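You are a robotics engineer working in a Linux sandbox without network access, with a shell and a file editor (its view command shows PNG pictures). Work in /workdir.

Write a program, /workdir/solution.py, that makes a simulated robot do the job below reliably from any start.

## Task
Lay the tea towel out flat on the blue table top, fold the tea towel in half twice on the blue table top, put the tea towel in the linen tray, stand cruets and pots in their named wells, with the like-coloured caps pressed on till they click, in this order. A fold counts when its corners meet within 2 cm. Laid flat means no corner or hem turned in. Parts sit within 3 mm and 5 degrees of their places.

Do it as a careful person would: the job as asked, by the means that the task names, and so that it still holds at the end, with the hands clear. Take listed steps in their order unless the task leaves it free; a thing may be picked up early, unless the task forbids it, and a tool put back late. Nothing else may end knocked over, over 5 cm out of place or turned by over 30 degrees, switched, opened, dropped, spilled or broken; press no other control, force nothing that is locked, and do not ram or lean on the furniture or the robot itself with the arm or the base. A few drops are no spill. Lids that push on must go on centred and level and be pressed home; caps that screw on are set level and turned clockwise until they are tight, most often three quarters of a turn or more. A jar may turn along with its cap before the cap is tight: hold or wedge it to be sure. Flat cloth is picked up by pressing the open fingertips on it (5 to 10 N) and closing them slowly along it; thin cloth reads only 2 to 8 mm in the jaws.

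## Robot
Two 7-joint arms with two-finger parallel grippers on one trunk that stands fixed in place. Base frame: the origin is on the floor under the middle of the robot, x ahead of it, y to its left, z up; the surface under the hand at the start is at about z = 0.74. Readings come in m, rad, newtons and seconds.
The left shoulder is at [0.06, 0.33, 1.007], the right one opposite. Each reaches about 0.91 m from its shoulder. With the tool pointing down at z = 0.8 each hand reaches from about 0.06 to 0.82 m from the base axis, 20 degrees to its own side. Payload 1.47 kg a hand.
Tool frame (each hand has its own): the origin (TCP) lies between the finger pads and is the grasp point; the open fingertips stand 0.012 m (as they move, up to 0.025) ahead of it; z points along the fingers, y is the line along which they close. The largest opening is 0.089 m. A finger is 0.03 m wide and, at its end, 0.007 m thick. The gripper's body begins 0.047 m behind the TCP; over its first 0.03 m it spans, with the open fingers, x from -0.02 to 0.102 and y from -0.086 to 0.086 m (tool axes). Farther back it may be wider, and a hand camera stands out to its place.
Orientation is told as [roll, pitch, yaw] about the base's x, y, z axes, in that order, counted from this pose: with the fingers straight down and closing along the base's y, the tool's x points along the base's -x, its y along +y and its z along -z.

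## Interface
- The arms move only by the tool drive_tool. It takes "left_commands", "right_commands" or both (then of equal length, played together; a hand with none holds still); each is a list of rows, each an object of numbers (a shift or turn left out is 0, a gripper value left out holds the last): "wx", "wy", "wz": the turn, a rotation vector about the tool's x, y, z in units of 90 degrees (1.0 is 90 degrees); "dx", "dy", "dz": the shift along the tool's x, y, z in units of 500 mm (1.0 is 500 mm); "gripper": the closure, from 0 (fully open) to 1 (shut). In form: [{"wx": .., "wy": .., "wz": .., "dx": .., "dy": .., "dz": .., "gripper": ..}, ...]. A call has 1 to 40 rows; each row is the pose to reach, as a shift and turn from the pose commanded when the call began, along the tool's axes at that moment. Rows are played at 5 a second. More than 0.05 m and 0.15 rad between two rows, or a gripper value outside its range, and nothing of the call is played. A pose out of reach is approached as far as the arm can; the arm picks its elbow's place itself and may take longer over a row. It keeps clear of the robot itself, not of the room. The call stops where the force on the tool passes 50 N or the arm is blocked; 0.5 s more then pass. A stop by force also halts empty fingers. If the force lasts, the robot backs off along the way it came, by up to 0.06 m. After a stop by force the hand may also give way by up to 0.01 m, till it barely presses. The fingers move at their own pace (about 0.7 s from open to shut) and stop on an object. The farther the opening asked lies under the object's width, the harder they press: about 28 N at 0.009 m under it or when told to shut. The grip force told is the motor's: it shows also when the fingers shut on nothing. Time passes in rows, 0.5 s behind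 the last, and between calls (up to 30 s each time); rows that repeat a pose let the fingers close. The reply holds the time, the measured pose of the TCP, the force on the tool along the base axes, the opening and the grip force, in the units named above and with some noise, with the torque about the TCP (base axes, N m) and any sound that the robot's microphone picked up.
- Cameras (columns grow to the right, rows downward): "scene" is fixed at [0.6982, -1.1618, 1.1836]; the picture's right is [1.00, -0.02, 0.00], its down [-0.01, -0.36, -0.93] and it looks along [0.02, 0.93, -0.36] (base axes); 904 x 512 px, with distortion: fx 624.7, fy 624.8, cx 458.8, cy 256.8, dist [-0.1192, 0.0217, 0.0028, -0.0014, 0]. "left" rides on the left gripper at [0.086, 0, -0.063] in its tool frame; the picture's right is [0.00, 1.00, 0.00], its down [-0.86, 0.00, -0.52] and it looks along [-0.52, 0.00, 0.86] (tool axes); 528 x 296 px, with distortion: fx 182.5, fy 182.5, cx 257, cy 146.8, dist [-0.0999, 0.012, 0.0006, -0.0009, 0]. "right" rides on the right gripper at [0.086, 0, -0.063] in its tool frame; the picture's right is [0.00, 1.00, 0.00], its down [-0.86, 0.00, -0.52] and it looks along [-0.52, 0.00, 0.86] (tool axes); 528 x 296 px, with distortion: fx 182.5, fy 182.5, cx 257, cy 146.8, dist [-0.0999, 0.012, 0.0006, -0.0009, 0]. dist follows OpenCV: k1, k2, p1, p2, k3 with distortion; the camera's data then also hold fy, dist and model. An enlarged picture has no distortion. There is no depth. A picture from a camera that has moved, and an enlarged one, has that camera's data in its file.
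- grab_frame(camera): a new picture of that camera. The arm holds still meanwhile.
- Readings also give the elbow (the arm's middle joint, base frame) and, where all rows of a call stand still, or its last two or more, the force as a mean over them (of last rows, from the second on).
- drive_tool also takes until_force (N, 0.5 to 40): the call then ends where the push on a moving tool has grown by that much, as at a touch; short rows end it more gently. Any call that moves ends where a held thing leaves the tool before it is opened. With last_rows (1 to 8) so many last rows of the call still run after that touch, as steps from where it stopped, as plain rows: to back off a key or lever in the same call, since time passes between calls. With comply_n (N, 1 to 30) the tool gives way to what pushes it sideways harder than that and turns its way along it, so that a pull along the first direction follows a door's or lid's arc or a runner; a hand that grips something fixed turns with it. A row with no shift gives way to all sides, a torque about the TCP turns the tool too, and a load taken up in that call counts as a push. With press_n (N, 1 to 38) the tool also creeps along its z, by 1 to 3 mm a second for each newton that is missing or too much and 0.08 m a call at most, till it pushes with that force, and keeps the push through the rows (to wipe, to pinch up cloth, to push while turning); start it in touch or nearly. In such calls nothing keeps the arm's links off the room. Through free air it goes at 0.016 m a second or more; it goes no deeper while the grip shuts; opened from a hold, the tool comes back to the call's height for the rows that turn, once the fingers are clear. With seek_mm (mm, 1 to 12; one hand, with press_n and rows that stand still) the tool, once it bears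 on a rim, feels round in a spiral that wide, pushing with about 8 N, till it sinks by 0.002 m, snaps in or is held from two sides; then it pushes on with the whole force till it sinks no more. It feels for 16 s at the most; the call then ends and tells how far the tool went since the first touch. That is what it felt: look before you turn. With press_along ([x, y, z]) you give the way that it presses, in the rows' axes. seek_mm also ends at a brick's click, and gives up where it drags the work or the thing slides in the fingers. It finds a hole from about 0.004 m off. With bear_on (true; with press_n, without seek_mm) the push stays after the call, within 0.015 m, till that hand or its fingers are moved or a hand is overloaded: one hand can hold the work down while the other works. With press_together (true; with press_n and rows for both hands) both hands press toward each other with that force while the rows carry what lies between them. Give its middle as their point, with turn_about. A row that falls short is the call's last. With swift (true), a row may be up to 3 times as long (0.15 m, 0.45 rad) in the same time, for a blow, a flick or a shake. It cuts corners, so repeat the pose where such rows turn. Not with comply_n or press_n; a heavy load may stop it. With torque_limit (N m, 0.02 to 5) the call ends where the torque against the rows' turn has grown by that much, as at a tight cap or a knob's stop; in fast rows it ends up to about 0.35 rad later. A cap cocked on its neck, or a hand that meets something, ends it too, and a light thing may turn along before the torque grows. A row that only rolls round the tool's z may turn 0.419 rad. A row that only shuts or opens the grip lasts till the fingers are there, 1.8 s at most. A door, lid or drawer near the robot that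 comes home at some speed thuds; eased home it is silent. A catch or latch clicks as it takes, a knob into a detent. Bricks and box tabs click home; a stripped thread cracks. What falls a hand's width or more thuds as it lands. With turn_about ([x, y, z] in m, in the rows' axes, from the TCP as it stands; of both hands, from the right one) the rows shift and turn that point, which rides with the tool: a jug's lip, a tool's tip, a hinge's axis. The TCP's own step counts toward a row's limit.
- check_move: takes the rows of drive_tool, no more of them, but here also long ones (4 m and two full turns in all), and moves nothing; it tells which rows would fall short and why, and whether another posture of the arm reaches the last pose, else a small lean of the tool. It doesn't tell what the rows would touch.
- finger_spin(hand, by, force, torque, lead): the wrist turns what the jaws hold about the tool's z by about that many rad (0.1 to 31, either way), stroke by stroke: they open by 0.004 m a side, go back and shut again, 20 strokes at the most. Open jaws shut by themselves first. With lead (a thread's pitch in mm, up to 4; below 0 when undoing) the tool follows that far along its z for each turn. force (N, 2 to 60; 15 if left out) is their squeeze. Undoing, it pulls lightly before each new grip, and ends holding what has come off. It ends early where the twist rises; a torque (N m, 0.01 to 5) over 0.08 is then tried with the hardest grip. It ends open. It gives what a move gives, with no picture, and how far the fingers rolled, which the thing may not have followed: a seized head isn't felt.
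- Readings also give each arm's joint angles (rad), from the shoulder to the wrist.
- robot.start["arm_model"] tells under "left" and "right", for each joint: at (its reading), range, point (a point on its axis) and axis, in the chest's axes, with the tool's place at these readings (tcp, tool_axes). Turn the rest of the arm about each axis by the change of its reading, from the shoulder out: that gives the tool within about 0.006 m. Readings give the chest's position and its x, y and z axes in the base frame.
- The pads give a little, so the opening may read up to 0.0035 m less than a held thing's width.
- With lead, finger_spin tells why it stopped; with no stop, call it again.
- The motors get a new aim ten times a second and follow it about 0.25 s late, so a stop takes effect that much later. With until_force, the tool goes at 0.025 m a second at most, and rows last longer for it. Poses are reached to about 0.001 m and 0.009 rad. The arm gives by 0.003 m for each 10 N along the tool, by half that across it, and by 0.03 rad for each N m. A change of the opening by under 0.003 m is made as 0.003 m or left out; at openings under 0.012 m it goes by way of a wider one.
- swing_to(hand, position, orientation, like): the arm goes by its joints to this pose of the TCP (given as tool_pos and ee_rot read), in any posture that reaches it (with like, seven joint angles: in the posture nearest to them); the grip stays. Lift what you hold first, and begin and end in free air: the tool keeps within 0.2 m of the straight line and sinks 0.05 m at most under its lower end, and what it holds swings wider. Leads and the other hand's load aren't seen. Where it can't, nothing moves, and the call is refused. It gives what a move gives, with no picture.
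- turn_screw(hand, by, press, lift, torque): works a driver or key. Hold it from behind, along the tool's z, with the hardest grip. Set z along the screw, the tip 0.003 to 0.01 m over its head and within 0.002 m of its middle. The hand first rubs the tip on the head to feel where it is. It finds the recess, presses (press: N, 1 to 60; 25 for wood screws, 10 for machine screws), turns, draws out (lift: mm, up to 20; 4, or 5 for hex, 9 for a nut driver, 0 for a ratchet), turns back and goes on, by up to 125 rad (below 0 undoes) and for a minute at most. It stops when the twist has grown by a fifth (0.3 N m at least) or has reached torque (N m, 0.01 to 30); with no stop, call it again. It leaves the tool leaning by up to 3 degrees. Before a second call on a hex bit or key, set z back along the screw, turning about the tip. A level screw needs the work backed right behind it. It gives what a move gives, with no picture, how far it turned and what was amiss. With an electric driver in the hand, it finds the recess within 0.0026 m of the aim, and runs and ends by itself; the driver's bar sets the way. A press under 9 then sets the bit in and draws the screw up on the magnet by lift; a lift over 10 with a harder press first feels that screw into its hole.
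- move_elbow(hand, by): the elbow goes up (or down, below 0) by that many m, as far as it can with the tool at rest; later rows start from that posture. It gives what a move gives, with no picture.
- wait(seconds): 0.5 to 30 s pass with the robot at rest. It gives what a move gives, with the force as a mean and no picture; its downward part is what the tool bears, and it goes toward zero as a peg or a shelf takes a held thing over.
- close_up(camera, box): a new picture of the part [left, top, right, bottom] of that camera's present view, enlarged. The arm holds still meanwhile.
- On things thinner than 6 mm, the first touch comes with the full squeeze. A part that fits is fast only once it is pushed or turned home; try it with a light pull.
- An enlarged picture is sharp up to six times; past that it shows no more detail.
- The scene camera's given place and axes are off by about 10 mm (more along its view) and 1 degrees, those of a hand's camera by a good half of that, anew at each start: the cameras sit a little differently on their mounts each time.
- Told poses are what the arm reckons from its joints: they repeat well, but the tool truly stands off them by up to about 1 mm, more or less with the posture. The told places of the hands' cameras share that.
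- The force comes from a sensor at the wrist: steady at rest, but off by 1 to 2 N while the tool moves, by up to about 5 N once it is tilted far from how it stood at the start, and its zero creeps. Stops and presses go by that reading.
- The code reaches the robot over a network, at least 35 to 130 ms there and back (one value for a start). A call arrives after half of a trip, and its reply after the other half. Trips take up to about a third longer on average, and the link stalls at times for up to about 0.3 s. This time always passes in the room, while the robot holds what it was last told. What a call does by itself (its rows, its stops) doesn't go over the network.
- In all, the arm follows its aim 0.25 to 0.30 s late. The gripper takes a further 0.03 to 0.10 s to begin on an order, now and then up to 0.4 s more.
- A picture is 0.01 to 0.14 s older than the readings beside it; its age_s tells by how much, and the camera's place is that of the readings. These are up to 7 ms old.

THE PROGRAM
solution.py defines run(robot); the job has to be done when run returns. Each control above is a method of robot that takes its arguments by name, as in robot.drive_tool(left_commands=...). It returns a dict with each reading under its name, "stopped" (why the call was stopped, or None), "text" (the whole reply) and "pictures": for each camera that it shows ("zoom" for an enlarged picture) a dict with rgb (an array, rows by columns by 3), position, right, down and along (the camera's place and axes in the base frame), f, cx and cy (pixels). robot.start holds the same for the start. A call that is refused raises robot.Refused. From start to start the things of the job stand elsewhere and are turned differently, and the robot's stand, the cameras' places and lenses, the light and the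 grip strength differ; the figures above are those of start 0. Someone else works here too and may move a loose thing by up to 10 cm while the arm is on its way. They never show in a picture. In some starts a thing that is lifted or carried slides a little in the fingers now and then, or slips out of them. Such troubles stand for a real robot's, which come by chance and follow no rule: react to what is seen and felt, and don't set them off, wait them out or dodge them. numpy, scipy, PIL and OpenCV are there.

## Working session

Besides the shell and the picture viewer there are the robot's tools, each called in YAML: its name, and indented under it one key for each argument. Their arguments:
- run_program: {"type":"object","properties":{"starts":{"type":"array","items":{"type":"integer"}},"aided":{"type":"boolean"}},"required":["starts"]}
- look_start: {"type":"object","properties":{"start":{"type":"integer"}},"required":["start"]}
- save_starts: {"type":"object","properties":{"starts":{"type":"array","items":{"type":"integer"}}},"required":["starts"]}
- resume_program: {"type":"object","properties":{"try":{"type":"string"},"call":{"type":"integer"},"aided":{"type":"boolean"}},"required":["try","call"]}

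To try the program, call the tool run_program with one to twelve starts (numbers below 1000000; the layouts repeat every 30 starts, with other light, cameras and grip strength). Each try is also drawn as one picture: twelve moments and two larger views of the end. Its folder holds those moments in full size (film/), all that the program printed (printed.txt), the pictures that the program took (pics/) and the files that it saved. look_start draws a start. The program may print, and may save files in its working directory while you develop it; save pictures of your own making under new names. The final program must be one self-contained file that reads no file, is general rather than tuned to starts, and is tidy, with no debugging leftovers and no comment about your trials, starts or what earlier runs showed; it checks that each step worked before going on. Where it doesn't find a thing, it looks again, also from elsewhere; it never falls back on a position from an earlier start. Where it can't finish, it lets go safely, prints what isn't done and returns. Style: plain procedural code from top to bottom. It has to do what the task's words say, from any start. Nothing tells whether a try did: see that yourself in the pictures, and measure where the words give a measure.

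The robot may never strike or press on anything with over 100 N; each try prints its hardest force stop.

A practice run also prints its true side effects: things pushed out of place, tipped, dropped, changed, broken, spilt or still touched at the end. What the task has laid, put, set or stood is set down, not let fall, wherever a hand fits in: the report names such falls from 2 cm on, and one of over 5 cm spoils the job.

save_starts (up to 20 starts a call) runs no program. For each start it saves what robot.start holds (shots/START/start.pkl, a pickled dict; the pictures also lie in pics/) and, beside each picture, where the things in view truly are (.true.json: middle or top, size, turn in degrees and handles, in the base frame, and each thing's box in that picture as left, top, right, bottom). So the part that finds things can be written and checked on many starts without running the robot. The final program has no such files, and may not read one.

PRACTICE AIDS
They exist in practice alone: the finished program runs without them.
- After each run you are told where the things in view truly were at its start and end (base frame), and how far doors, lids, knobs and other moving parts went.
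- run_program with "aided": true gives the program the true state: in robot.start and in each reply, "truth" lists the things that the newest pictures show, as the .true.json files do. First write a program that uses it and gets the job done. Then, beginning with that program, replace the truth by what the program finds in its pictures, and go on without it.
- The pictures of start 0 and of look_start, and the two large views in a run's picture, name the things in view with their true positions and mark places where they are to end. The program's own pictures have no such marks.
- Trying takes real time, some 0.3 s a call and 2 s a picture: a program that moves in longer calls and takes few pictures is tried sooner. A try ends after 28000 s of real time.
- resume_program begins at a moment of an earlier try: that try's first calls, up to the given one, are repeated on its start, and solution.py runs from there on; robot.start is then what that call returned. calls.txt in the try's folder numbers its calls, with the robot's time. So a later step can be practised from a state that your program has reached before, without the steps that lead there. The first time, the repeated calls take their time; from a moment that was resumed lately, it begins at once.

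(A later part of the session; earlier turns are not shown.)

```bash
cd /workdir && cat src/20_see.py src/30_find.py src/35_survey.py src/60_run.py
```

```text
# ---------------------------------------------------------------- seeing

def camera_of(picture, mount=None):
    """The place and axes of a picture's camera, corrected by how it sits on its mount."""
    mount = state["mount"][picture["hand"]] if mount is None else mount
    axes = np.stack([picture["right"], picture["down"], picture["along"]], axis=1)
    return picture["position"] + axes @ mount[:3], axes @ Rotation.from_rotvec(mount[3:]).as_matrix()


def project(picture, points):
    origin, axes = camera_of(picture)
    local = (points - origin) @ axes
    depth = np.maximum(local[..., 2], 1e-3)
    x, y = local[..., 0] / depth, local[..., 1] / depth
    if "dist" in picture:
        k1, k2, p1, p2 = picture["dist"][:4]
        r2 = np.minimum(x * x + y * y, 5.0)
        radial = 1 + k1 * r2 + k2 * r2 * r2
        x, y = (x * radial + 2 * p1 * x * y + p2 * (r2 + 2 * x * x),
                y * radial + p1 * (r2 + 2 * y * y) + 2 * p2 * x * y)
    return np.stack([picture["f"] * x + picture["cx"], picture.get("fy", picture["f"]) * y + picture["cy"]], axis=-1)


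def snapshot(hand):
    return dict(state["robot"].grab_frame(camera=hand)["pictures"][hand], hand=hand, gap=gap_of(hand))


def enlargement(hand, points):
    """A picture of just the part of the hand camera's view that holds these points."""
    position, axes = pose_of(hand)
    pitch = math.radians(CAMERA_PITCH)
    lens = dict(state["lens"][hand], hand=hand, position=position + axes @ CAMERA_IN_TOOL, right=axes[:, 1],
                down=axes @ [-math.cos(pitch), 0, -math.sin(pitch)], along=axes @ [-math.sin(pitch), 0, math.cos(pitch)])
    pixels = project(lens, np.asarray(points))
    size = np.array(lens["rgb"].shape[1::-1])
    low = np.clip(pixels.min(axis=0), 0, size - 40)
    high = np.clip(pixels.max(axis=0), low + 40, size)
    box = [int(value) for value in (*low, *high)]
    return dict(state["robot"].close_up(camera=hand, box=box)["pictures"]["zoom"], hand=hand, gap=gap_of(hand))


def ring(centre, radius, height=0.0):
    return np.array([above(centre[:2] + radius * way, height) for way in CIRCLE])


def view_pose(hand, point, height, azimuth=None):
    """A pose from which the camera sees the point from this height, from as nearly overhead as the arm can."""
    radial = outward(hand, point)
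    azimuth = radial if azimuth is None else azimuth
    for back in sorted(np.arange(-0.2, 0.45, 0.01), key=abs):
        axes = lean(math.degrees(math.atan2(back, height)), radial) @ attitude(azimuth, CAMERA_PITCH - 13)
        pose = (above(np.asarray(point)[:2] - back * heading(radial), height) - axes @ CAMERA_IN_TOOL, axes)
        if not too_far(hand, pose) and not too_near(hand, pose):
            return pose
    raise Trouble("no view of that place is in reach")


def log_colours(rgb):
    """Redness, blueness and lightness, on scales on which the light's colour is a mere offset."""
    logs = np.log(cv2.GaussianBlur(rgb.astype(np.float32), (0, 0), 0.8) + 4)
    return np.stack([logs[..., 0] - logs[..., 1], logs[..., 2] - logs[..., 1], logs.mean(axis=2)], axis=-1)


def table_colour(picture):
    """The colour of the blue top, which is the bluest large thing in a wide view."""
    colours = log_colours(picture["rgb"]).reshape(-1, 3)
    colours = colours[colours[:, 2] > np.median(colours[:, 2]) - 0.3]
    blueness = colours[:, 1] - colours[:, 0]
    return np.median(colours[blueness > np.percentile(blueness, 90) - 0.12], axis=0)


def tints(picture):
    return log_colours(picture["rgb"]) - state["blue"][picture["hand"]]


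def sample(picture, image, points):
    """An image's values at points in space, and which of them are in view and not behind the fingers."""
    pixels = project(picture, points).astype(np.float32)
    seen = np.all((pixels >= 1) & (pixels <= np.array(image.shape[1::-1]) - 2), axis=-1)
    sideways, down = np.moveaxis((pixels - [picture["cx"], picture["cy"]]) / picture["f"], -1, 0)
    seen &= (down < 0.21) | ((down < 0.65) & (np.abs(sideways) < 4 * picture["gap"] - 0.02))
    flat = np.resize(pixels, (pixels[..., 0].size // 1000 + 1, 1000, 2))
    values = cv2.remap(image, flat, None, cv2.INTER_LINEAR).reshape(-1, *image.shape[2:])
    return values[:seen.size].reshape(*seen.shape, *image.shape[2:]), seen


def flatten(picture, image, centre, radius, cell, height=0.0):
    """Resample an image on a level square grid; gives the values, where they are in view, and the grid's points."""
    steps = np.arange(radius, -radius, -cell)
    grid = np.stack(np.meshgrid(centre[0] + steps, centre[1] + steps, [TABLE_Z + height], indexing="ij"), axis=-1)[:, :, 0]
    return (*sample(picture, image, grid), grid[..., :2])


def disc(radius):
    return cv2.getStructuringElement(cv2.MORPH_ELLIPSE, (2 * radius + 1, 2 * radius + 1))


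def tidy(mask, radius):
    """The mask without specks, threads and pinholes."""
    mask = cv2.morphologyEx(mask.astype(np.uint8), cv2.MORPH_CLOSE, disc(1))
    return cv2.morphologyEx(mask, cv2.MORPH_OPEN, disc(radius)) > 0


# ---------------------------------------------------------------- finding things

CRUET = dict(radius=0.021, height=0.102, shoulder=0.07, grip=0.05, rims=((0.102, 0.0053), (0.102, 0.0075), (0.07, 0.021)),
             profile=((0, 0.021), (0.07, 0.021), (0.087, 0.0095), (0.102, 0.0075)))
POT = dict(radius=0.018, height=0.06, shoulder=0.05, grip=0.031, rims=((0.06, 0.012), (0.05, 0.018)),
           profile=((0, 0.018), (0.05, 0.018), (0.06, 0.012)))
CAP = dict(radius=0.0135, height=0.02, shoulder=0.02, grip=0.004, rims=((0.02, 0.0133),),
           profile=((0, 0.0135), (0.02, 0.0135)))
SHAPE = {"oil cruet": CRUET, "vinegar cruet": CRUET, "salt pot": POT, "pepper pot": POT, "green cap": CAP, "purple cap": CAP}
COLOUR = {"oil cruet": "green", "vinegar cruet": "purple", "salt pot": "cream", "pepper pot": "dark",
          "green cap": "green", "purple cap": "purple"}
TABLE_SIZE = (0.69, 1.09)
TRAY_SIZE, TRAY_HEIGHT, TRAY_FLOOR = (0.32, 0.24), 0.05, 0.005
STAND_SIZE, STAND_HEIGHT, WELL_FLOOR = (0.132, 0.14), 0.024, 0.007
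WELL_COLUMN, WELL_ROWS, LABEL_ROWS = 0.033, (0.04, -0.03), (0.008, -0.059)


def ramp(values, low, high):
    return np.clip((values - low) / (high - low), 0, 1)


def likeness(picture, colour):
    """How well each pixel fits a named colour, from 0 to 1."""
    red, blue, light = np.moveaxis(tints(picture), -1, 0)
    hue, chroma = np.degrees(np.arctan2(blue, red)), np.hypot(red, blue)
    green = ramp(chroma, 0.15, 0.3) * ramp(np.abs(hue + 100), 36, 26)
    purple = ramp(chroma, 0.14, 0.26) * ramp(np.abs(hue - 35), 45, 32)
    if colour == "dark":
        step = int(picture["f"] / 22)
        around = cv2.resize(ndimage.percentile_filter(light[::step, ::step], 65, size=13), light.shape[::-1])
        return ramp(around - light, 0.25, 0.75) * (1 - green) * (1 - purple) * ramp(red, 0.7, 0.5)
    if colour == "cream":
        return ramp(chroma, 0.2, 0.3) * ramp(chroma, 0.68, 0.58) * ramp(np.abs(hue + 57), 22, 14) * ramp(light, -0.95, -0.7)
    if colour == "wood":
        return ramp(np.abs(hue + 50), 24, 16)
    if colour == "blue":
        return ramp(red - blue, 0.3, 0.18) * ramp(chroma, 0.28, 0.2) * ramp(light, -1.2, -0.9)
    fit = green if colour == "green" else purple
    return np.maximum(fit, ndimage.binary_fill_holes(fit > 0.5))


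def mean_seen(samples, enough=0.5):
    """The mean, for each row of sampled points, over the views that show enough of the row."""
    total = weight = 0
    for values, seen in samples:
        counts = seen.mean(axis=-1) >= enough
        total = total + counts * (values * seen).sum(axis=-1) / np.maximum(seen.sum(axis=-1), 1)
        weight = weight + counts
    return total / np.maximum(weight, 1)


def find_table(pictures):
    """The near right and the far left corner of the blue top."""
    views = [flatten(picture, likeness(picture, "blue"), (0.62, -0.3), 0.5, 0.003) for picture in pictures]
    labels = ndimage.label(tidy(mean_seen([(blue[..., None], seen[..., None]) for blue, seen, _ in views]) > 0.5, 5))[0]
    blue, grid = labels == 1 + np.argmax(np.bincount(labels.ravel())[1:]), views[0][2]
    fronts = np.where(blue, grid[..., 0], 9).min(axis=0)[blue.sum(axis=0) > 50]
    rights = np.where(blue, grid[..., 1], 9).min(axis=1)[blue.sum(axis=1) > 50]
    corner = np.array([np.percentile(fronts, 35), np.percentile(rights, 35)])
    return corner, corner + TABLE_SIZE


def on_table(points, margin):
    low, high = np.array(state["table"])
    return np.all((points[..., :2] > low + margin) & (points[..., :2] < high - margin), axis=-1)


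def local(points, place):
    """Points in the axes of a place, which is (centre, yaw)."""
    return (np.asarray(points)[..., :2] - place[0]) @ np.stack([heading(place[1]), heading(place[1] + 90)], axis=1)


def spot(place, along, across, height=0.0):
    return above(place[0] + along * heading(place[1]) + across * heading(place[1] + 90), height)


def clear_of(points, place, size):
    """How far points lie outside a rectangle."""
    beyond = np.abs(local(points, place)) - np.array(size) / 2
    return np.linalg.norm(np.maximum(beyond, 0), axis=-1) + np.minimum(beyond.max(axis=-1), 0)


def floor_at(place):
    """The height of what a thing at this place stands on."""
    if clear_of(place, state["tray"], TRAY_SIZE) < 0:
        return TRAY_FLOOR
    if not state["wells"] or clear_of(place, state["stand"], STAND_SIZE) > 0:
        return 0.0
    return WELL_FLOOR if min(distance(local(place, state["stand"]), well) for well in state["wells"].values()) < 0.006 else STAND_HEIGHT


def refine(score, start, reach, step):
    """The best parameters on ever finer grids round `start`, and their score."""
    best, reach, step = np.array(start, float), np.array(reach, float), np.array(step, float)
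    for _ in range(3):
        trials = best + np.array(list(itertools.product(*[np.arange(-r, r + s / 2, s) for r, s in zip(reach, step)])))
        scores = score(trials)
        best, reach, step = trials[np.argmax(scores)], step, step / 3
    return best, scores.max()


def placed(points, trials):
    """A model's points at each of many places (x, y, yaw)."""
    return np.einsum("tij,pj->tpi", about_z(trials[:, 2:]), points) + (trials * [1, 1, 0])[:, None]


def table_points(step, margin=0.0):
    low, high = state["table"]
    return np.stack(np.meshgrid(*[np.arange(a + margin, b - margin, step) for a, b in zip(low, high)]), axis=-1).reshape(-1, 2)


def tinted(pictures, images, places, height):
    """Those of the places at which, at this height, some picture shows the colour."""
    points = np.column_stack([places, np.full(len(places), TABLE_Z + height)])[None]
    return places[np.max([np.prod(sample(picture, image, points), axis=0)[0] for picture, image in zip(pictures, images)], axis=0) > 0.2]


def find_wooden(pictures, size, height, chroma, places):
    """Where among these places a wooden rectangle of this size and depth of colour lies, or None."""
    images = [likeness(picture, "wood") * ramp(np.linalg.norm(tints(picture)[..., :2], axis=-1), chroma - 0.06, chroma + 0.06)
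              for picture in pictures]
    shares = np.linspace(-1, 1, 5)
    border = np.array([(a, b) for a in shares for b in shares if max(abs(a), abs(b)) == 1])
    inner, outer = [np.array([above(point, height) for margin in margins for point in border * (np.array(size) / 2 + margin)])
                    for margins in ((-0.003, -0.01, -0.025), (0.003, 0.01, 0.025))]

    def score(trials):
        insides, outsides = [[sample(picture, image, placed(points, trials)) for picture, image in zip(pictures, images)]
                             for points in (inner, outer)]
        return mean_seen(insides, 0.7) - mean_seen(outsides)

    trials = np.array([(*place, yaw) for place in tinted(pictures, images, places, height) for yaw in range(-90, 90, 10)])
    if len(trials) == 0:
        return None
    best, fit = refine(score, trials[np.argmax(score(trials))], [0.016, 0.016, 9], [0.004, 0.004, 3])
    DEV["score"] = fit  #dev
    return (best[:2], best[2]) if fit > 0.55 else None


def find_tray(pictures):
    return find_wooden(pictures, TRAY_SIZE, TRAY_HEIGHT, 0.5, table_points(0.015, 0.11))


def find_stand(pictures):
    places = table_points(0.01, 0.05)
    return find_wooden(pictures, STAND_SIZE, STAND_HEIGHT, 0.3, places[clear_of(places, state["tray"], TRAY_SIZE) > 0.06])


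def contrast(picture, image, inner, outer):
    """How sharply the image changes between pairs of points, as a mean over each row of pairs."""
    (one, seen), (two, _) = sample(picture, image, inner), sample(picture, image, outer)
    return mean_seen([(np.sqrt(np.linalg.norm(one - two, axis=-1)), seen)], 0.2)


def fit_stand(picture, place):
    """The stand's exact place, by where its outline parts wood from table."""
    colours, camera = cv2.GaussianBlur(tints(picture)[..., :2], (0, 0), 1.0), camera_of(picture)[0]
    inner, outer = [], []
    for normal in np.array([(1, 0), (0, 1), (-1, 0), (0, -1)]):
        middle = normal * STAND_SIZE / 2
        height = 0.0 if (local(camera, place) - middle) @ normal > 0 else STAND_HEIGHT
        for share in np.linspace(-0.058, 0.058, 14):
            inner.append([*(middle + share * normal[::-1] - 0.0009 * normal), TABLE_Z + height])
            outer.append([*(middle + share * normal[::-1] + 0.0009 * normal), TABLE_Z + height])

    best, score = refine(lambda trials: contrast(picture, colours, placed(inner, trials), placed(outer, trials)),
                         [*place[0], place[1]], [0.012, 0.012, 8], [0.0015, 0.0015, 1.6])
    return (best[:2], best[2]), score


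def read_labels(picture, place):
    """Turn the stand's place till its labels lie under its wells; tell the wells apart by the length of their names."""
    light = log_colours(picture["rgb"])[..., 2]

    def lettering(turned, column, row):
        patch = [[spot(turned, column + x, row + y, STAND_HEIGHT) for x in np.arange(-0.026, 0.0261, 0.001)]
                 for y in np.arange(-0.004, 0.0041, 0.001)]
        return (sample(picture, light, np.array(patch))[0] > wood + 0.4).any(axis=0).mean()

    top, seen, grid = flatten(picture, light, place[0], 0.06, 0.002, STAND_HEIGHT)
    wood = np.percentile(top[seen & (clear_of(grid, place, STAND_SIZE) < 0)], 65)
    readings = []
    for turn in (0, 90, 180, 270):
        turned = (place[0], wrap(place[1] + turn))
        readings.append((np.array([[lettering(turned, side * WELL_COLUMN, row) for side in (-1, 1)] for row in LABEL_ROWS]), turned))
    lengths, place = max(readings, key=lambda reading: reading[0].min() + reading[0].mean())
    if lengths.min() < 0.2:
        raise Trouble("the names on the stand cannot be read")
    wells = {}
    for row, pair, names in zip(WELL_ROWS, lengths, (("oil cruet", "vinegar cruet"), ("salt pot", "pepper pot"))):
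        wells.update({name: (WELL_COLUMN * (2 * side - 1), row) for name, side in zip(names, np.argsort(pair))})
    return place, wells


def behind_others(camera, points, name):
    """Which points line up, for a camera, with a taller thing whose place is known."""
    hidden = np.zeros(points.shape[:-1], bool)
    for other, place in state["things"].items():
        shape = SHAPE[other]
        if shape["height"] > SHAPE[name]["height"]:
            for height in np.linspace(0, shape["height"], 6):
                crossing = camera + (points - camera) * (camera[2] - TABLE_Z - height) / (camera[2] - points[..., 2:])
                hidden |= np.linalg.norm(crossing[..., :2] - place, axis=-1) < shape["radius"] * (1.15 if height < 0.09 else 0.7)
    return hidden


def upright_fit(picture, image, name, places, floor):
    """For each place, how a thing standing there stands out in a likeness image, sampled over its body."""
    shape, camera = SHAPE[name], camera_of(picture)[0]
    radius, heights = shape["radius"], floor + shape["shoulder"] * np.array([0.2, 0.5, 0.8, 1.0])
    away = (places - camera[:2]) / (np.linalg.norm(places - camera[:2], axis=1, keepdims=True) + 1e-9)

    def values(offsets):
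        points = np.stack([np.column_stack([places + ahead * away + aside * away[:, ::-1] * [1, -1], np.full(len(places), TABLE_Z + z)])
                           for ahead, aside, z in offsets], axis=1)
        found, seen = sample(picture, image, points)
        return found, seen & ~behind_others(camera, points, name)

    inside, seen = values([(0, side * 0.65 * radius, z) for z in heights for side in (-1, 0, 1)]
                          + [(-0.65 * radius, 0, heights[0]), (0.65 * radius, 0, heights[-1]), (0, 0, floor + 0.9 * shape["height"])])
    wide = radius + 0.006
    outside = values([(0, side * wide, z) for z in heights[1:] for side in (-1, 1)]
                     + [(-wide, 0, floor), (wide, 0, floor + shape["height"])] * 2)[0]
    return inside - outside.mean(axis=1, keepdims=True), seen


def find_thing(pictures, name, near=(0.62, -0.2), reach=0.5, least=0.55, floor=0.0):
    """Where, within reach of a point, a thing is on the open table or, with a floor, on the stand; else None."""
    images = [likeness(picture, COLOUR[name]) for picture in pictures]
    places = table_points(0.003, -0.01)
    beside_stand = clear_of(places, state["stand"], STAND_SIZE)
    places = places[(np.linalg.norm(places - near, axis=1) < reach) & (clear_of(places, state["tray"], TRAY_SIZE) > 0.005)
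                    & (beside_stand < 0 if floor else beside_stand > 0.005)]
    places = tinted(pictures, images, places, floor + SHAPE[name]["height"] / 3) if len(places) else places
    if len(places) == 0:
        return None
    scores = mean_seen([upright_fit(picture, image, name, places, floor) for picture, image in zip(pictures, images)], 0.6)
    best = (scores > scores.max() - 0.06) & (np.linalg.norm(places - places[np.argmax(scores)], axis=1) < 0.025)
    DEV["score"] = scores.max()  #dev
    return places[best].mean(axis=0) if scores.max() > least else None


def fit_upright(picture, name, place, floor=0.0):
    """The exact place of a round thing, by its rims and its outline."""
    shape, colours = SHAPE[name], log_colours(picture["rgb"])
    facing = bearing(camera_of(picture)[0][:2] - place)
    marks = [(height, radius, angle) for height, radius in shape["rims"] for angle in range(0, 360, 10)]
    marks += [(height, shape["radius"], facing + angle) for height in np.linspace(0.4, 1, 8) * shape["shoulder"] for angle in (-85, 85)]
    marks += [(0, shape["radius"], facing + angle) for angle in range(-80, 81, 10) if floor == 0]
    inner, outer = [np.array([above((radius + offset) * heading(angle), floor + height) for height, radius, angle in marks])
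                    for offset in (-0.0007, 0.0007)]

    def score(trials):
        shifts = np.column_stack([trials, np.zeros(len(trials))])[:, None]
        return contrast(picture, colours, inner + shifts, outer + shifts)

    return refine(score, place, [0.0099, 0.0099], [0.0009, 0.0009])[0]


def covered(picture, image, name, place, top):
    """The values of an image that a thing covers, with its middle over this place and its top end pointing this way."""
    shape = SHAPE[name]
    middle = above(place, floor_at(place) + (shape["height"] / 2 if top[2] else shape["radius"]))
    circle = CIRCLE @ np.linalg.svd([top])[2][1:]
    rings = project(picture, np.array([middle + (along - shape["height"] / 2) * top + radius * circle
                                       for along, radius in shape["profile"]])).round().astype(np.int32)
    mask = np.zeros(image.shape, np.uint8)
    for pair in zip(rings, rings[1:]):
        cv2.fillConvexPoly(mask, cv2.convexHull(np.vstack(pair)), 1)
    return image[mask > 0]


def fit_resting(picture, name, near):
    """The place of a thing that may stand, lie or be upside down, and the way its top end points; None if nothing fits."""
    image, shape = likeness(picture, COLOUR[name]), SHAPE[name]

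    def top_of(trial):
        return np.append(heading(trial[2]), 0) if len(trial) == 3 else UP

    def score(trials):
        return np.array([(covered(picture, image, name, trial[:2], top_of(trial)) - 0.5).sum() for trial in trials])

    reach = shape["height"] / 2
    fits = [refine(score, near, [0.012, 0.012], [0.004, 0.004]), refine(score, [*near, 0], [reach, reach, 180], [reach / 3, reach / 3, 30])]
    fits.append(refine(score, fits[1][0] + [0, 0, 180], [0.012, 0.012, 8], [0.004, 0.004, 4]))
    best = max(fits, key=lambda fit: fit[1] * (1.03 if len(fit[0]) == 2 else 1))[0]
    place, top = best[:2], top_of(best)
    values = covered(picture, image, name, place, top)
    rim, hollow = [sample(picture, log_colours(picture["rgb"])[..., 2], ring(place, radius, floor_at(place) + CAP["height"]))[0]
                   for radius in (0.011, 0.006)]
    DEV["rest"] = round(fits[1][1] / fits[0][1], 2), round(fits[2][1] / fits[0][1], 2), round(values.mean(), 2), round(float(np.median(rim) - np.percentile(hollow, 30)), 2)  #dev
    if values.sum() <= values.size / 2:
        return None
    return place, -top if shape is CAP and top[2] and np.median(rim) - np.percentile(hollow, 30) > 0.25 else top


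# ---------------------------------------------------------------- getting to know the table

def search(hand, what, find, pictures=()):
    """Look from one place after another till `find` makes the thing out in the pictures."""
    found = find(pictures) if pictures else None
    for ahead, aside, height, azimuth in ((0.6, 0.33, 0.5, 0), (0.5, 0.42, 0.36, 70), (0.5, 0.15, 0.36, -70), (0.72, 0.3, 0.36, 0)):
        if found is not None:
            return found
        fly({hand: view_pose(hand, (ahead, min(aside * SIDE[hand], 0.24)), height, azimuth)})
        found = find([snapshot(hand)])
    if found is None:
        raise Trouble(f"the {what} is not to be seen")
    return found


def close_view(hand, name):
    shape, place = SHAPE[name], state["things"][name]
    return enlargement(hand, np.vstack([ring(place, shape["radius"] + 0.025, floor_at(place) + height) for height in (0, shape["height"])]))


def measure(picture, name):
    """The exact place of a thing that stands about where it was last seen, or None."""
    floor = floor_at(state["things"][name])
    rough = find_thing([picture], name, state["things"][name], 0.025, floor=floor)
    return None if rough is None else fit_upright(picture, name, rough, floor)


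def sightings(hand, names):
    """The direction, in the camera's axes, to the top of each of these things that the hand can see."""
    for name in names:
        picture = close_view(hand, name)
        place = measure(picture, name)
        DEV.setdefault("shots", []).append(dict(picture, tag="cal " + name, truth=DEV.get("truth")))  #dev
        if place is not None:
            origin, axes = camera_of(picture)
            yield name, picture, unit((above(place, SHAPE[name]["height"]) - origin) @ axes)


def fit_mounts(seen):
    """Work out how the cameras sit on their mounts, so that all sightings agree on where the things stand."""
    names = list(state["things"])
    start = np.concatenate([np.zeros(12)] + [state["things"][name] for name in names])
    leeway = ([0.008] * 3 + [0.015] * 3) * 2 + [0.05] * 2 * len(names)

    def unpack(values):
        return dict(zip(HANDS, values[:12].reshape(2, 6))), dict(zip(names, values[12:].reshape(-1, 2)))

    def misses(values):
        mounts, places = unpack(values)
        found = [(values - start) / leeway]
        for name, picture, direction in seen:
            origin, axes = camera_of(picture, mounts[picture["hand"]])
            found.append((unit((above(places[name], SHAPE[name]["height"]) - origin) @ axes) - direction) / 0.0015)
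        return np.concatenate(found)

    values = start
    for loss in ("soft_l1", "cauchy"):
        values = least_squares(misses, values, loss=loss, x_scale=0.01).x
    print("CAL", len(seen), np.round(np.linalg.norm(misses(values)[len(start):].reshape(-1, 3), axis=1) * 1.5).astype(int).tolist(), np.round(values[:12] * 1000))  #dev
    state["mount"], state["things"] = unpack(values)


def calibrate():
    """Look at the small things from several sides with each hand, and correct the cameras by that."""
    seen = []
    for hand, count, middle in (("right", 6, (0.45, -0.33)), ("left", 3, (0.45, 0.0))):
        names = sorted(SHAPE, key=lambda name: distance(state["things"][name], middle))[:count]
        centre = np.mean([state["things"][name] for name in names[:count - 1]], axis=0)
        for azimuth, height in ((70, 0.28), (-20, 0.42), (-100, 0.28)):
            fly({hand: view_pose(hand, centre, height, azimuth)})
            seen += sightings(hand, names)
        rest(hand)
    fit_mounts(seen)


def locate_tray(pictures=()):
    centre = search("left", "linen tray", find_tray, pictures)[0]
    fly({"left": view_pose("left", (centre[0] - 0.02, min(centre[1], state["table"][1][1] - 0.27)), 0.45, 0)})
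    state["tray"] = search("left", "linen tray", find_tray, [snapshot("left")])


def survey():
    """Find the table, the tray, the stand and the small things."""
    pictures = {hand: [] for hand in HANDS}
    for ahead, height in ((0.62, 0.55), (0.56, 0.32)):
        fly({hand: view_pose(hand, (ahead, aside), height, 0) for hand, aside in (("left", 0.24), ("right", -0.33))})
        for hand in HANDS:
            pictures[hand].append(snapshot(hand))
    state["lens"] = {hand: pictures[hand][0] for hand in HANDS}
    state["blue"] = {hand: table_colour(pictures[hand][0]) for hand in HANDS}
    state["table"] = find_table(pictures["right"])
    state["tray"] = search("left", "linen tray", find_tray, pictures["left"])
    state["stand"] = search("right", "cruet stand", find_stand, pictures["right"])
    for name in SHAPE:
        state["things"][name] = search("right", name, lambda views: find_thing(views, name), pictures["right"])
    calibrate()
    state["table"] = find_table(pictures["right"])
    state["stand"] = find_stand(pictures["right"]) or state["stand"]
    locate_tray(pictures["left"])




# ---------------------------------------------------------------- the job

def do_job():
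    for hand in ("right", "left"):
        rest(hand)
    survey()
    plan_bay()
    outline = find_towel()
    state["heap"] = outline[::4]
    make_room()
    state["heap"] = []
    DEV["cloth"] = 1; print("STATE", repr({k: state[k] for k in ("mount", "bay", "table", "tray", "stand", "blue", "things")}).replace("\n", ""))  #dev
    put_towel_away(outline)
    DEV["cloth"] = 0; print("STAGE items")  #dev
    state["done"].append("tea towel")
    fill_stand()


def run(robot):
    robot = dev_start(robot)  #dev
    state.update(robot=robot, reading=robot.start, mount={hand: np.zeros(6) for hand in HANDS},
                 things={}, heap=[], wells=None, done=[], taken=None)
    for step in (do_job, put_down):
        try:
            step()
        except Trouble as trouble:
            print(f"Stopped: {trouble}.")
    missing = [name for name in ("tea towel", *SHAPE) if name not in state["done"]]
    print("Not done: " + ", ".join(missing) + "." if missing else "The job is done.")
    dev_end()  #dev
```

```bash
cd /workdir && cat src/50_items.py; cat src/80_dev.py src/91_res.py; cat res.py build.py
```

```text
# ---------------------------------------------------------------- cruets, pots and caps: planning

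CAP_SEAT = 0.09
CRUET_OF = {"green cap": "oil cruet", "purple cap": "vinegar cruet"}


def hand_points(gap):
    """Points on the fingers, the gripper's body and its camera, in the tool's axes."""
    fingers = [(x, side * (gap / 2 + out), z) for z, thick in ((0.025, 0.007), (0.005, 0.012), (-0.015, 0.02), (-0.035, 0.035))
               for out in (0, thick) for x in (-0.015, 0, 0.015) for side in (-1, 1)]
    body = [(x, y, z) for x, z in ((-0.02, -0.047), (0.02, -0.047), (-0.038, -0.08), (-0.045, -0.13))
            for y in np.linspace(-0.075, 0.075, 7)]
    camera = [(x, y, -0.047) for x in (0.05, 0.075, 0.102) for y in (-0.025, 0, 0.025)]
    return np.array(fingers + body + camera)


def room_for(points, skipped):
    """How far points stay from the stand, the tray, a heaped towel and the small things that are not skipped."""
    heights = points[:, 2] - TABLE_Z
    gaps = [np.maximum(clear_of(points, state[kind], size), heights - height)
            for kind, size, height in (("stand", STAND_SIZE, STAND_HEIGHT - 0.006), ("tray", TRAY_SIZE, TRAY_HEIGHT))]
    if len(state["heap"]):
        gaps.append(np.maximum(np.linalg.norm(points[:, None, :2] - state["heap"], axis=-1).min(axis=1), heights - 0.03) + 0.003)
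    for name, place in state["things"].items():
        shape, apart = SHAPE[name], np.linalg.norm(points[:, :2] - place, axis=1)
        if name not in skipped:
            gaps += [np.maximum(apart - shape["radius"], heights - shape["shoulder"] - 0.01),
                     np.maximum(apart - CAP["radius"], heights - shape["height"] - 0.009)]
    return float(np.min(gaps))


def grasp_pose(name, foot, azimuth, tilt):
    """The pose in which the hand holds a thing whose foot is at this point."""
    axes, angle = attitude(azimuth, tilt), math.radians(tilt)
    height = SHAPE[name]["grip"] + 0.01 * math.cos(angle) + 0.015 * math.sin(angle)
    return foot + [0, 0, height] - (FINGERTIP - 0.01) * axes[:, 2], axes


def foot_of(name):
    return above(state["things"][name], floor_at(state["things"][name]))


def open_gap(name):
    return 2 * SHAPE[name]["radius"] + 0.016


def plan_move(name, goal):
    """The lean with which to move a thing, and the azimuths at which to take it and to set it down."""
    points = hand_points(open_gap(name))

    def best_side(foot, tilt):
        options = [(-1.0, 0)]
        for azimuth in range(-120, 121, 15):
            pose = grasp_pose(name, foot, azimuth, tilt)
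            if not (too_far("right", raised(pose, max(0.04, TABLE_Z + 0.15 - pose[0][2])), 0.625) or too_near("right", pose)):
                room = min(room_for(pose[0] + points @ pose[1].T, [name]), 0.01)
                options.append((room - 1e-5 * abs(azimuth - outward("right", foot)), azimuth))
        return max(options)

    plans = [(tilt, best_side(foot_of(name), tilt), best_side(goal, tilt)) for tilt in range(0, 51, 5)]
    tilt, taking, setting = max(plans, key=lambda plan: min(plan[1][0], plan[2][0]) - 5e-5 * plan[0])
    print("PLAN", name, tilt, np.round(taking[0] * 1000), taking[1], np.round(setting[0] * 1000), setting[1])  #dev
    if min(taking[0], setting[0]) < -0.006:
        raise Trouble(f"there is no room to move the {name}")
    return tilt, taking[1], setting[1]


def carrying_way(name, start, end, radius):
    """Poses that take a held thing from over one pose to over another, no higher than what lies between asks."""
    foot = ring(state["things"][name], radius + 0.004, floor_at(state["things"][name]))
    points = np.vstack([hand_points(2 * SHAPE[name]["radius"]), (foot - start[0]) @ start[1]])
    for lift in np.arange(0.02, 0.15, 0.01):
        way = [raised(pose, max(start[0][2] + lift, end[0][2] + 0.035) - pose[0][2]) for pose in (start, end)]
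        poses = [between(*way, share) for share in np.linspace(0, 1, 30)]
        if room_for(np.vstack([position + points @ axes.T for position, axes in poses]), [name]) > 0.014:
            break
    return way


def clear_spot(name, reach):
    """The place, this far from the shoulder, at which the leaning hand has most room."""
    places = table_points(0.02, 0.08)
    places = places[(np.abs(np.linalg.norm(places - SHOULDER["right"][:2], axis=1) - reach) < 0.02) & (places[:, 1] < 0.05)]
    return max(places, key=lambda place: room_for(np.array([above(place + along * heading(outward("right", place)), 0)
                                                            for along in np.arange(-0.15, 0.16, 0.05)]), [name]))


# ---------------------------------------------------------------- cruets, pots and caps: handling

def holds(name):
    return abs(gap_of("right") - 2 * SHAPE[name]["radius"] + 0.001) < 0.005


def height_over(pose):
    return pose_of("right")[0][2] - pose[0][2]


def relocate(name):
    """Search the table, and then the stand, for a thing that is no longer where it was."""
    try:
        return search("right", name, lambda views: find_thing(views, name, least=0.45), [snapshot("right")])
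    except Trouble:
        fly({"right": view_pose("right", state["stand"][0] - [0.1, 0], 0.3)})
        return search("right", name, lambda views: find_thing(views, name, floor=STAND_HEIGHT), [snapshot("right")])


def examine(name):
    """Look at a thing from overhead, searching for it if need be; gives the way its top end points."""
    for _ in range(3):
        place = state["things"][name]
        fly({"right": view_pose("right", place, 0.27)}, gap=FULL_GAP)
        picture = enlargement("right", ring(place, 0.13))
        DEV.setdefault("shots", []).append(dict(picture, tag="exam " + name, truth=DEV.get("truth"), state={k: state[k] for k in ("mount", "blue", "table", "tray", "stand", "wells")}, things=dict(state["things"])))  #dev
        rough = find_thing([picture], name, place, 0.06, 0.4, floor_at(place))
        found = None if rough is None else fit_resting(picture, name, rough)
        print("EXAM", name, found, DEV.get("score"), DEV.get("rest"), found and miss(name, found[0]))  #dev
        if found:
            state["things"][name] = found[0]
            return found[1]
        state["things"][name] = relocate(name)
    raise Trouble(f"the {name} is not to be seen")


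def grasp(name, pose, clearance):
    """Sink round a thing from this far above the pose that holds it, and close the jaws."""
    travel({"right": [raised(pose, clearance)]}, gap=open_gap(name))
    if travel({"right": [pose]}, step=0.005, until_force=5):
        raise Trouble(f"the fingers met something on their way round the {name}")
    play({"right": [(pose, 2 * SHAPE[name]["radius"] + 0.004)] * 2})
    set_gap(["right"], 2 * SHAPE[name]["radius"] - 0.01)
    if not holds(name):
        raise Trouble(f"the {name} is not in the fingers")
    state["taken"] = pose


def bring(name, end, radius):
    """Carry the held thing, which is this wide round its middle, to just over the pose that sets it down."""
    way = carrying_way(name, pose_of("right"), end, radius)
    for poses, step in ((way[:1], 0.012), (way[1:] + [raised(end, 0.034)], 0.035)):
        travel({"right": poses}, step=step)
        if not holds(name):
            raise Slipped(f"the {name} has slipped out of the fingers")


def fetch(name, goal):
    """Pick up a standing thing and bring it over its goal; gives the pose that sets it down there."""
    tilt, taking, setting = plan_move(name, goal)
    fly({"right": raised(grasp_pose(name, foot_of(name), taking, tilt), 0.08)}, gap=open_gap(name))
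    place = measure(close_view("right", name), name)
    print("SEEN", name, None if place is None else miss(name, place))  #dev
    if place is None or distance(place, state["things"][name]) > 0.01:
        raise Trouble(f"the {name} has moved")
    state["things"][name] = place
    grasp(name, grasp_pose(name, foot_of(name), taking, tilt), SHAPE[name]["height"] - SHAPE[name]["grip"] + 0.01)
    end = grasp_pose(name, goal, setting, tilt)
    bring(name, end, SHAPE[name]["radius"])
    return end


def lower_till_touch(pose):
    """Sink gently to a little under a pose; true if the hand met something."""
    return travel({"right": [raised(pose, height_over(pose)), raised(pose, -0.006)]}, step=0.0022, until_force=4)


def press_down(force, **options):
    """Push straight down with a force and ease off again; true if a click was heard."""
    pose, heard = pose_of("right"), ""
    for push in (dict(options, press_n=force), {"press_n": 2}):
        heard += str(play({"right": [(pose_of("right"), None)] * 10}, press_along=(-pose[1][2]).tolist(), **push).get("heard"))
    print("PRESS", force, options, heard, (pose_of("right")[0] - pose[0]) * 1000)  #dev
    return "snap" in heard or "click" in heard


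def release(name, place):
    play({"right": [(raised(pose_of("right"), 0.001), open_gap(name) - 0.006)] * 4})
    state["things"][name], state["taken"] = place[:2], None
    travel({"right": [raised(pose_of("right"), SHAPE[name]["height"] - SHAPE[name]["grip"] + 0.015)]}, step=0.03)


def move_on_table(name, place):
    lower_till_touch(fetch(name, above(place, 0)))
    release(name, place)


def take_back(name):
    """Set a thing that is still in the fingers down where it was taken, and lift the hand clear."""
    start, state["taken"] = state["taken"], None
    if start and gap_of("right") > 2 * SHAPE[name]["radius"] - 0.009:
        travel({"right": carrying_way(name, start, pose_of("right"), SHAPE[name]["radius"])[::-1]}, step=0.025)
        lower_till_touch(start)
    set_gap(["right"], open_gap(name))
    rest("right")


def toppled_grip(name, place, top, axes):
    """The pose with these axes that holds the body of a thing that lies, or stands either way up, at this place."""
    shape = SHAPE[name]
    point = above(place, floor_at(place) + (shape["height"] / 2 if top[2] else shape["radius"])) - 0.008 * (shape is CRUET) * top
    return point - (FINGERTIP + 0.0125 - shape["radius"]) * axes[:, 2], axes


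def shift_toppled(name, top, goal):
    """Take a thing that is not upright to another place as it is, and turn its top end outward as far as the wrist allows."""
    place, straight = state["things"][name], outward("right", goal)
    azimuth = straight if top[2] else bearing(top)
    if abs(wrap(azimuth - straight)) > (90 if SHAPE[name] is CAP else 125):
        azimuth, straight = wrap(azimuth + 180), straight - 110 * (SHAPE[name] is not CAP)
    start = toppled_grip(name, place, top, tip_pose("right", above(place, SAFE_HEIGHT), azimuth)[1])
    points = start[0] + hand_points(open_gap(name)) @ start[1].T
    lift = max(0.0, TABLE_Z + 0.002 - points[:, 2].min())
    shifts = [share * SHAPE[name]["height"] * top * [1, 1, 0] + lift * UP for share in (0, -0.12, 0.12, -0.24)]
    start = start[0] + max(shifts, key=lambda shift: min(room_for(points + shift, [name]), 0.003)), start[1]
    turn = about_z(straight - azimuth)
    end = above(goal, 0) + turn @ (start[0] - foot_of(name)), turn @ start[1]
    fly({"right": raised(start, 0.06)}, gap=open_gap(name))
    grasp(name, start, 0.04)
    bring(name, end, SHAPE[name]["height"] / 2)
    lower_till_touch(end)
    release(name, goal)


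def tip_over(name, top):
    """Give a thing a quarter turn that raises the end which points outward and turns its foot outward."""
    place = state["things"][name]
    azimuth = outward("right", place) + (0 if top[2] else wrap(bearing(top) - outward("right", place), 180))
    goal = place + 0.06 * heading(azimuth)
    start = toppled_grip(name, place, top, attitude(azimuth, -28))
    end = toppled_grip(name, goal, np.append(heading(azimuth), 0) if top[2] else UP, attitude(azimuth, 59))
    fly({"right": raised(start, 0.06)}, gap=open_gap(name))
    grasp(name, start, 0.04)
    bring(name, end, SHAPE[name]["radius"])
    lower_till_touch(end)
    release(name, goal)
    travel({"right": [tip_pose("right", above(place, 0.17), azimuth)]})
    rest("right")


def set_upright(name, top):
    """Take the next step toward standing a toppled thing up again."""
    place, spot_with_room = state["things"][name], clear_spot(name, 0.52)
    askew = not top[2] and abs(wrap(bearing(top) - outward("right", place), 180 if SHAPE[name] is CAP else 360)) > 25
    if askew or distance(place, spot_with_room) > 0.035:
        shift_toppled(name, top, spot_with_room)
    else:
        tip_over(name, top)


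def persist(name, step):
    """Look at a thing and do a step with it, again and again till the step tells that it has worked."""
    for _ in range(16):
        top = examine(name)
        try:
            if step(name, top):
                return
        except Trouble as trouble:
            print(f"Trying again: {trouble}.")
            report("retry"); peek(state["things"][name], 130)  #dev
            take_back(name)
    raise Trouble(f"the {name} could not be put in its place")


# ---------------------------------------------------------------- filling the stand

def seat(name):
    """Where the foot of a thing belongs."""
    return spot(state["stand"], *state["wells"][CRUET_OF.get(name, name)], WELL_FLOOR + CAP_SEAT * (name in CRUET_OF))


def locate_stand():
    """Measure the stand from above and read which well is which."""
    for _ in range(4):
        centre = state["stand"][0]
        fly({"right": view_pose("right", centre, 0.28)}, gap=FULL_GAP)
        picture = enlargement("right", ring(centre, 0.125, STAND_HEIGHT))
        DEV.setdefault("shots", []).append(dict(picture, tag="stand", truth=DEV.get("truth"), mount=state["mount"], blue=state["blue"]))  #dev
        rough = state["stand"] if state["wells"] else find_stand([picture])
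        if rough is not None:
            if not state["wells"]:
                rough, state["wells"] = read_labels(picture, fit_stand(picture, rough)[0])
            place, sharpness = fit_stand(picture, rough)
            print("STAND", miss("wooden cruet stand", place[0]), round(sharpness, 2), round(place[1], 1))  #dev
            if sharpness > 0.25:
                state["stand"] = place
                state["things"].update({name: seat(name)[:2] for name in state["done"] if name in SHAPE})
                return
        state["wells"] = None
        state["stand"] = search("right", "cruet stand", find_stand, [snapshot("right")])
    raise Trouble("the cruet stand could not be measured")


def work_in(name, end):
    """Lower a held thing into its seat, letting the hand give way to the rim; true if it sinks all the way."""
    if not lower_till_touch(end):
        raise Trouble(f"the seat of the {name} is not where it was")
    print("TOUCH", name, round(height_over(end) * 1000, 1))  #dev
    for options in ({"comply_n": 1}, {"comply_n": 1}, {"seek_mm": 6}):
        if height_over(end) > 0.005:
            press_down(8, **options)
    return height_over(end) <= 0.005


def press_top(name, force):
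    """Press on a thing in its seat with the shut fingertips; true if its top is then as low as it should be."""
    top = seat(name) + SHAPE[name]["height"] * UP
    position, axes = tip_pose("right", top, outward("right", top), level=True)
    pose = position + 0.015 * axes[:, 0] * (axes[2, 0] > 0.04), axes
    fly({"right": raised(pose, 0.03)}, gap=0.0)
    touched = lower_till_touch(pose)
    print("TOP", name, touched, round(height_over(pose) * 1000, 1))  #dev
    clicked = touched and height_over(pose) < 0.012 and press_down(force)
    low = touched and height_over(pose) < 0.003
    print("TOP", name, clicked, round(height_over(pose) * 1000, 1))  #dev
    travel({"right": [raised(pose, 0.04)]}, step=0.02)
    return clicked or low


def stand_in_well(name, goal):
    if distance(state["things"][name], goal) < 0.006 and press_top(name, 4):
        return True
    sunk = work_in(name, fetch(name, goal))
    release(name, goal)
    if DEV.get("top"): print("CHECK", press_top(name, 4))  #dev
    return sunk or press_top(name, 4)


def put_cap_on(name, goal):
    origin = state["things"][name]
    on_neck = work_in(name, fetch(name, goal))
    clicked = press_down(22)
    if not (on_neck or clicked):
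        raise Trouble(f"the {name} does not go on")
    release(name, goal)
    if DEV.get("top"): print("CHECK", press_top(name, 34))  #dev
    if not (clicked or press_top(name, 34)):
        state["things"][name] = origin
        raise Trouble(f"the {name} has not clicked home")
    return True


def put_in_place(name, top):
    """Take a thing to its seat, or a step toward that: upright first, and farther out where the hand has to lean far."""
    if top[2] < 1:
        return set_upright(name, top)
    locate_stand()
    goal, reach = seat(name), distance(state["things"][name], SHOULDER["right"])
    if reach < 0.6 and plan_move(name, goal)[0] > 5 + 40 * reach:
        return move_on_table(name, clear_spot(name, 0.66))
    return put_cap_on(name, goal) if name in CRUET_OF else stand_in_well(name, goal)


def fill_stand():
    """Stand the pots and cruets in their wells, the farther one of each pair first, and cap the cruets."""
    rest("left")
    locate_stand()
    for pair in (("salt pot", "pepper pot"), ("oil cruet", "vinegar cruet"), CRUET_OF):
        for name in sorted(pair, key=lambda name: -distance(seat(name), SHOULDER["right"])):
            persist(name, put_in_place)
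            state["done"].append(name)
            report(name)  #dev


# ---------------------------------------------------------------- making room for the towel

def plan_bay():
    """The place, between tray and stand, in which the towel is to be spread."""
    others = [rectangle(state[kind][0], size, state[kind][1]) for kind, size in (("tray", TRAY_SIZE), ("stand", STAND_SIZE))]

    def merit(place):
        outline = rectangle(place[0] + TOWEL_LENGTH / 2 * heading(place[1]), (TOWEL_LENGTH, TOWEL_WIDTH), place[1])
        room = [separation(outline, other) for other in others]
        reach = max(distance(outline[3], SHOULDER["left"]), distance(outline[2], SHOULDER["right"]))
        return min(*room, 0.04) + 0.1 * min(*room, 0.08) - 0.001 * abs(place[1]) - 0.02 * abs(place[0][1]) - max(0.0, reach - 0.88)

    front = max(state["table"][0][0] + 0.025, 0.31)
    state["bay"] = max(((np.array([front + TOWEL_WIDTH / 2 * abs(heading(yaw)[1]), y]), yaw)
                        for yaw in range(-16, 17, 4) for y in np.arange(-0.2, 0.2, 0.01)), key=merit)


def out_of_the_way(name, places):
    """By how much a thing standing at these places would be out of the way of the work on the towel."""
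    margin = {0.02: 0.06, 0.06: 0.085, 0.102: 0.16}[SHAPE[name]["height"]]
    room = clear_of(places, (bay(0.2, 0)[:2], state["bay"][1]), (0.7, TOWEL_WIDTH))
    return np.minimum(room, np.linalg.norm(places[:, None] - state["heap"], axis=-1).min(axis=1) + 0.02) - margin


def park(name, top):
    """Move a thing that is in the towel's way over to the right."""
    here = state["things"][name]
    if out_of_the_way(name, here[None])[0] > -0.01:
        return True
    places = table_points(0.01, 0.04 if top[2] else 0.07)
    reach = np.linalg.norm(places - SHOULDER["right"][:2], axis=1)
    places = places[(reach > 0.3) & (reach < 0.72) & (places[:, 1] < bay(0.2, 0)[1])]
    apart = np.min([np.linalg.norm(places - place, axis=1) - 0.07 for other, place in state["things"].items() if other != name]
                   + [clear_of(places, state["stand"], STAND_SIZE) - 0.055], axis=0) - 0.03 * (not top[2])
    merit = 2 * np.minimum(apart, 0) + np.minimum(out_of_the_way(name, places), 0) + 0.1 * np.minimum(apart, 0.03)
    goal = places[np.argmax(merit - 0.02 * np.linalg.norm(places - here, axis=1))]
    if top[2] < 1:
        shift_toppled(name, top, goal)
    else:
        move_on_table(name, goal)
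    return True


def make_room():
    for name in sorted(SHAPE, key=lambda name: (-SHAPE[name]["height"], state["things"][name][1])):
        if out_of_the_way(name, state["things"][name][None])[0] < -0.01:
            persist(name, park)


import time, builtins, pickle
DEV = {"t0": time.time(), "n": 0, "log": None, "k": 0}
np.set_printoptions(precision=3, suppress=True, linewidth=200)
def print(*a):
    if DEV["log"] is None: DEV["log"] = open("log.txt", "w")
    builtins.print(*a, file=DEV["log"], flush=True)
IDS = {(0.54, 0.03, 1.03): 0, (0.44, 0.16, 1.02): 1, (0.46, 0.05, 0.99): 2, (0.38, 0.07, 1.06): 3, (0.46, 0.02, 1.06): 4, (0.45, 0.09, 0.99): 5, (0.46, 0.2, 0.99): 6, (0.45, 0.11, 0.99): 7, (0.36, 0.14, 1.09): 8, (0.5, 0.08, 0.98): 9, (0.51, 0.1, 1.03): 10, (0.38, 0.07, 1.09): 11, (0.39, 0.03, 1.08): 12, (0.44, 0.14, 1.06): 13, (0.44, 0.15, 1.02): 14, (0.46, -0.0, 1.01): 15, (0.39, 0.05, 1.06): 16, (0.39, 0.06, 1.07): 17, (0.46, 0.07, 1.03): 18, (0.39, 0.05, 1.08): 19, (0.49, 0.1, 1.01): 20, (0.44, 0.14, 0.99): 21, (0.58, 0.22, 0.99): 22, (0.44, 0.16, 1.03): 23, (0.39, 0.03, 1.05): 24, (0.39, 0.05, 1.09): 25, (0.49, 0.1, 1.04): 26, (0.46, 0.04, 0.99): 27, (0.45, 0.09, 1.03): 28, (0.46, 0.02, 1.05): 29}
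class Spy:
    def __init__(self, robot):
        self.robot = robot; self.start = robot.start; self.Refused = robot.Refused
        DEV["all"] = {t["name"] + "_top" * ("top" in t): t for t in robot.start.get("truth", [])}; DEV["truth"] = list(DEV["all"].values())
        if "left_tool_pos" in robot.start:
            DEV["id"] = min(IDS.items(), key=lambda kv: np.linalg.norm(np.array(kv[0]) - robot.start["left_tool_pos"]))[1]
    def __getattr__(self, name):
        def go(**kw):
            import inspect
            who = [f.function for f in inspect.stack()[1:7] if f.function not in ("call", "play", "travel", "carry", "go", "run", "<module>")][:2]
            r = getattr(self.robot, name)(**kw); DEV["n"] += 1
            o = "%d %s" % (DEV["n"], "<".join(who))
            if "left_tool_pos" in r:
                o += " t%.0f/%.0f" % (r["t"], time.time() - DEV["t0"])
                for h in HANDS:
                    if h + "_commands" in kw or kw.get("hand") == h:
                        o += " %s%s F%s g%.1f/%.0f" % (h[0].upper(), np.round(np.array(r[h + "_tool_pos"]) * 1000).astype(int).tolist(), np.round(r[h + "_force"]).astype(int).tolist(), r[h + "_finger_gap"] * 1000, r[h + "_grip_force"])
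                        if DEV.get("joints") or (h == "left" and r["left_elbow"][1] > 0.36): o += " E%s J%s" % (np.round(np.array(r[h + "_elbow"]) * 1000).astype(int).tolist(), np.round(np.degrees(r[h + "_joint angles"])).astype(int).tolist())
                if r["stopped"]: o += " STOP " + r["stopped"][:90]
                for l in r["text"].split("\n"):
                    if "out of reach" in l or "heard" in l: o += " !!" + l[:170]
                for t in r.get("truth") or []:
                    if t["name"] == "tea towel" and "bay" in state and DEV.get("cloth"):
                        c = np.array(t["own_corners"]); c = np.c_[in_bay(c), c[:, 2] - TABLE_Z]
                        o += " C%s o%.2f" % (np.round(c * 1000).astype(int).tolist(), t["lies_open"])
                print(o.replace(", ", ","))
            if r.get("truth"):
                DEV["all"].update({t["name"] + "_top" * ("top" in t): t for t in r["truth"]}); DEV["truth"] = list(DEV["all"].values())
            return r
        return go
def peek(at=None, w=200):
    if "scene" not in state["robot"].start["pictures"]: return state["robot"].grab_frame(camera="scene")
    pic = dict(state["robot"].start["pictures"]["scene"], hand="scene"); state["mount"]["scene"] = np.zeros(6)
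    u = project(pic, above(bay(0.2, 0) if at is None else at, 0))
    x, y = int(np.clip(u[0] - w, 0, 903 - 2 * w)), int(np.clip(u[1] - w * 0.9, 0, 511 - w * 1.13))
    state["robot"].close_up(camera="scene", box=[x, y, x + 2 * w, int(y + w * 1.13)])
def show(picture, centre, radius, contour):
    im = flatten(picture, picture["rgb"], centre, radius, CLOTH_CELL, 0.002)[0][..., ::-1].copy()
    im[contour[:, 1], contour[:, 0]] = (0, 255, 0)
    for t in DEV.get("truth", []):
        if t["name"] == "tea towel":
            for i, c in enumerate(t["own_corners"]):
                p = (int((centre[1] + radius - c[1]) / CLOTH_CELL), int((centre[0] + radius - c[0]) / CLOTH_CELL))
                cv2.circle(im, p, 3, (0, 255, 255), 1); cv2.putText(im, str(i), p, 0, 0.5, (0, 255, 255))
    cv2.imwrite("o%03d.png" % DEV["n"], im)
def miss(name, place):
    t = DEV["all"].get(name.replace(" cap", " cruet cap"))
    return None if t is None else np.round((place[:2] - np.array(t["centre"][:2])) * 1000, 1)
def report(tag):
    print("TRUTH", tag, " ".join("%s%s/%s" % (n[:3], np.round(np.array(t["centre"]) * 1000).astype(int).tolist(), t.get("tilt")) for n, t in DEV["all"].items() if "cruet" in n or "pot" in n).replace(", ", ","))
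def towel():
    return next(t for t in DEV["truth"] if t["name"] == "tea towel")
def mismatch():
    c = np.array(towel()["own_corners"])[:, :2]
    print("MATCH", [np.round((in_bay(c[i]) - in_bay(c[j])) * 1000).astype(int).tolist() for i, j in ((0, 3), (1, 2))], "max", round(1000 * max(distance(a, b) for a in c for b in c)))
def dev_start(robot):
    robot = Spy(robot); DEV["shots"] = []; DEV["top"] = DEV.get("id", 1) % 4 == 0; DEV["limit"] = 2600
    return robot
def dev_end():
    report("end"); mismatch()
    pickle.dump(DEV.get("shots"), open("shots.pkl", "wb"))
from numpy import array, float32
def resume(robot):
    state.update(robot=Spy(robot), reading=robot.start, heap=[], wells=None, done=[], taken=None)
    state.update(SAVED)
    DEV["cloth"] = 1
    call("wait", seconds=0.5)
    state["lens"] = {hand: snapshot(hand) for hand in HANDS}
    state["robot"].start["pictures"] = {"scene": state["robot"].grab_frame(camera="scene")["pictures"]["scene"]}
def true_quad():
    c = np.array(towel()["own_corners"])[:, :2]
    return c
def run(robot):
    resume(robot)
    try:
        trial()
    except (Trouble, robot.Refused) as trouble:
        print("TROUBLE", trouble)
        peek()
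    finally:
        pickle.dump(DEV.get("shots"), open("shots.pkl", "wb"))
# res.py RUN_START trialfile "V = ..." : build a resume program
import sys,glob,re
st=[l for l in open(f'/workdir/runs/{sys.argv[1]}/log.txt') if l.startswith('STATE')][-1][6:]
t=''.join(open(glob.glob(f'/workdir/src/{p}*.py')[0]).read() for p in '10 20 30 35 40 45 50 80 91'.split())
t+='SAVED = '+st+'\n'+open('/workdir/'+sys.argv[2]).read()+'\n'+(sys.argv[3] if len(sys.argv)>3 else '')+'\n'
compile(t,'solution.py','exec'); open('/workdir/solution.py','w').write(t)
import sys,re
# usage: build.py [final] parts...
a=sys.argv[1:]; final=a[0]=='final'
if final: a=a[1:]
import glob
t=''.join(open(glob.glob(f'/workdir/src/{p}*.py')[0]).read() for p in a)
if final: t=''.join(l for l in t.splitlines(True) if not l.rstrip().endswith('#dev'))
compile(t,'solution.py','exec'); open('/workdir/solution.py','w').write(t); print(len(t.splitlines()),'lines')
```

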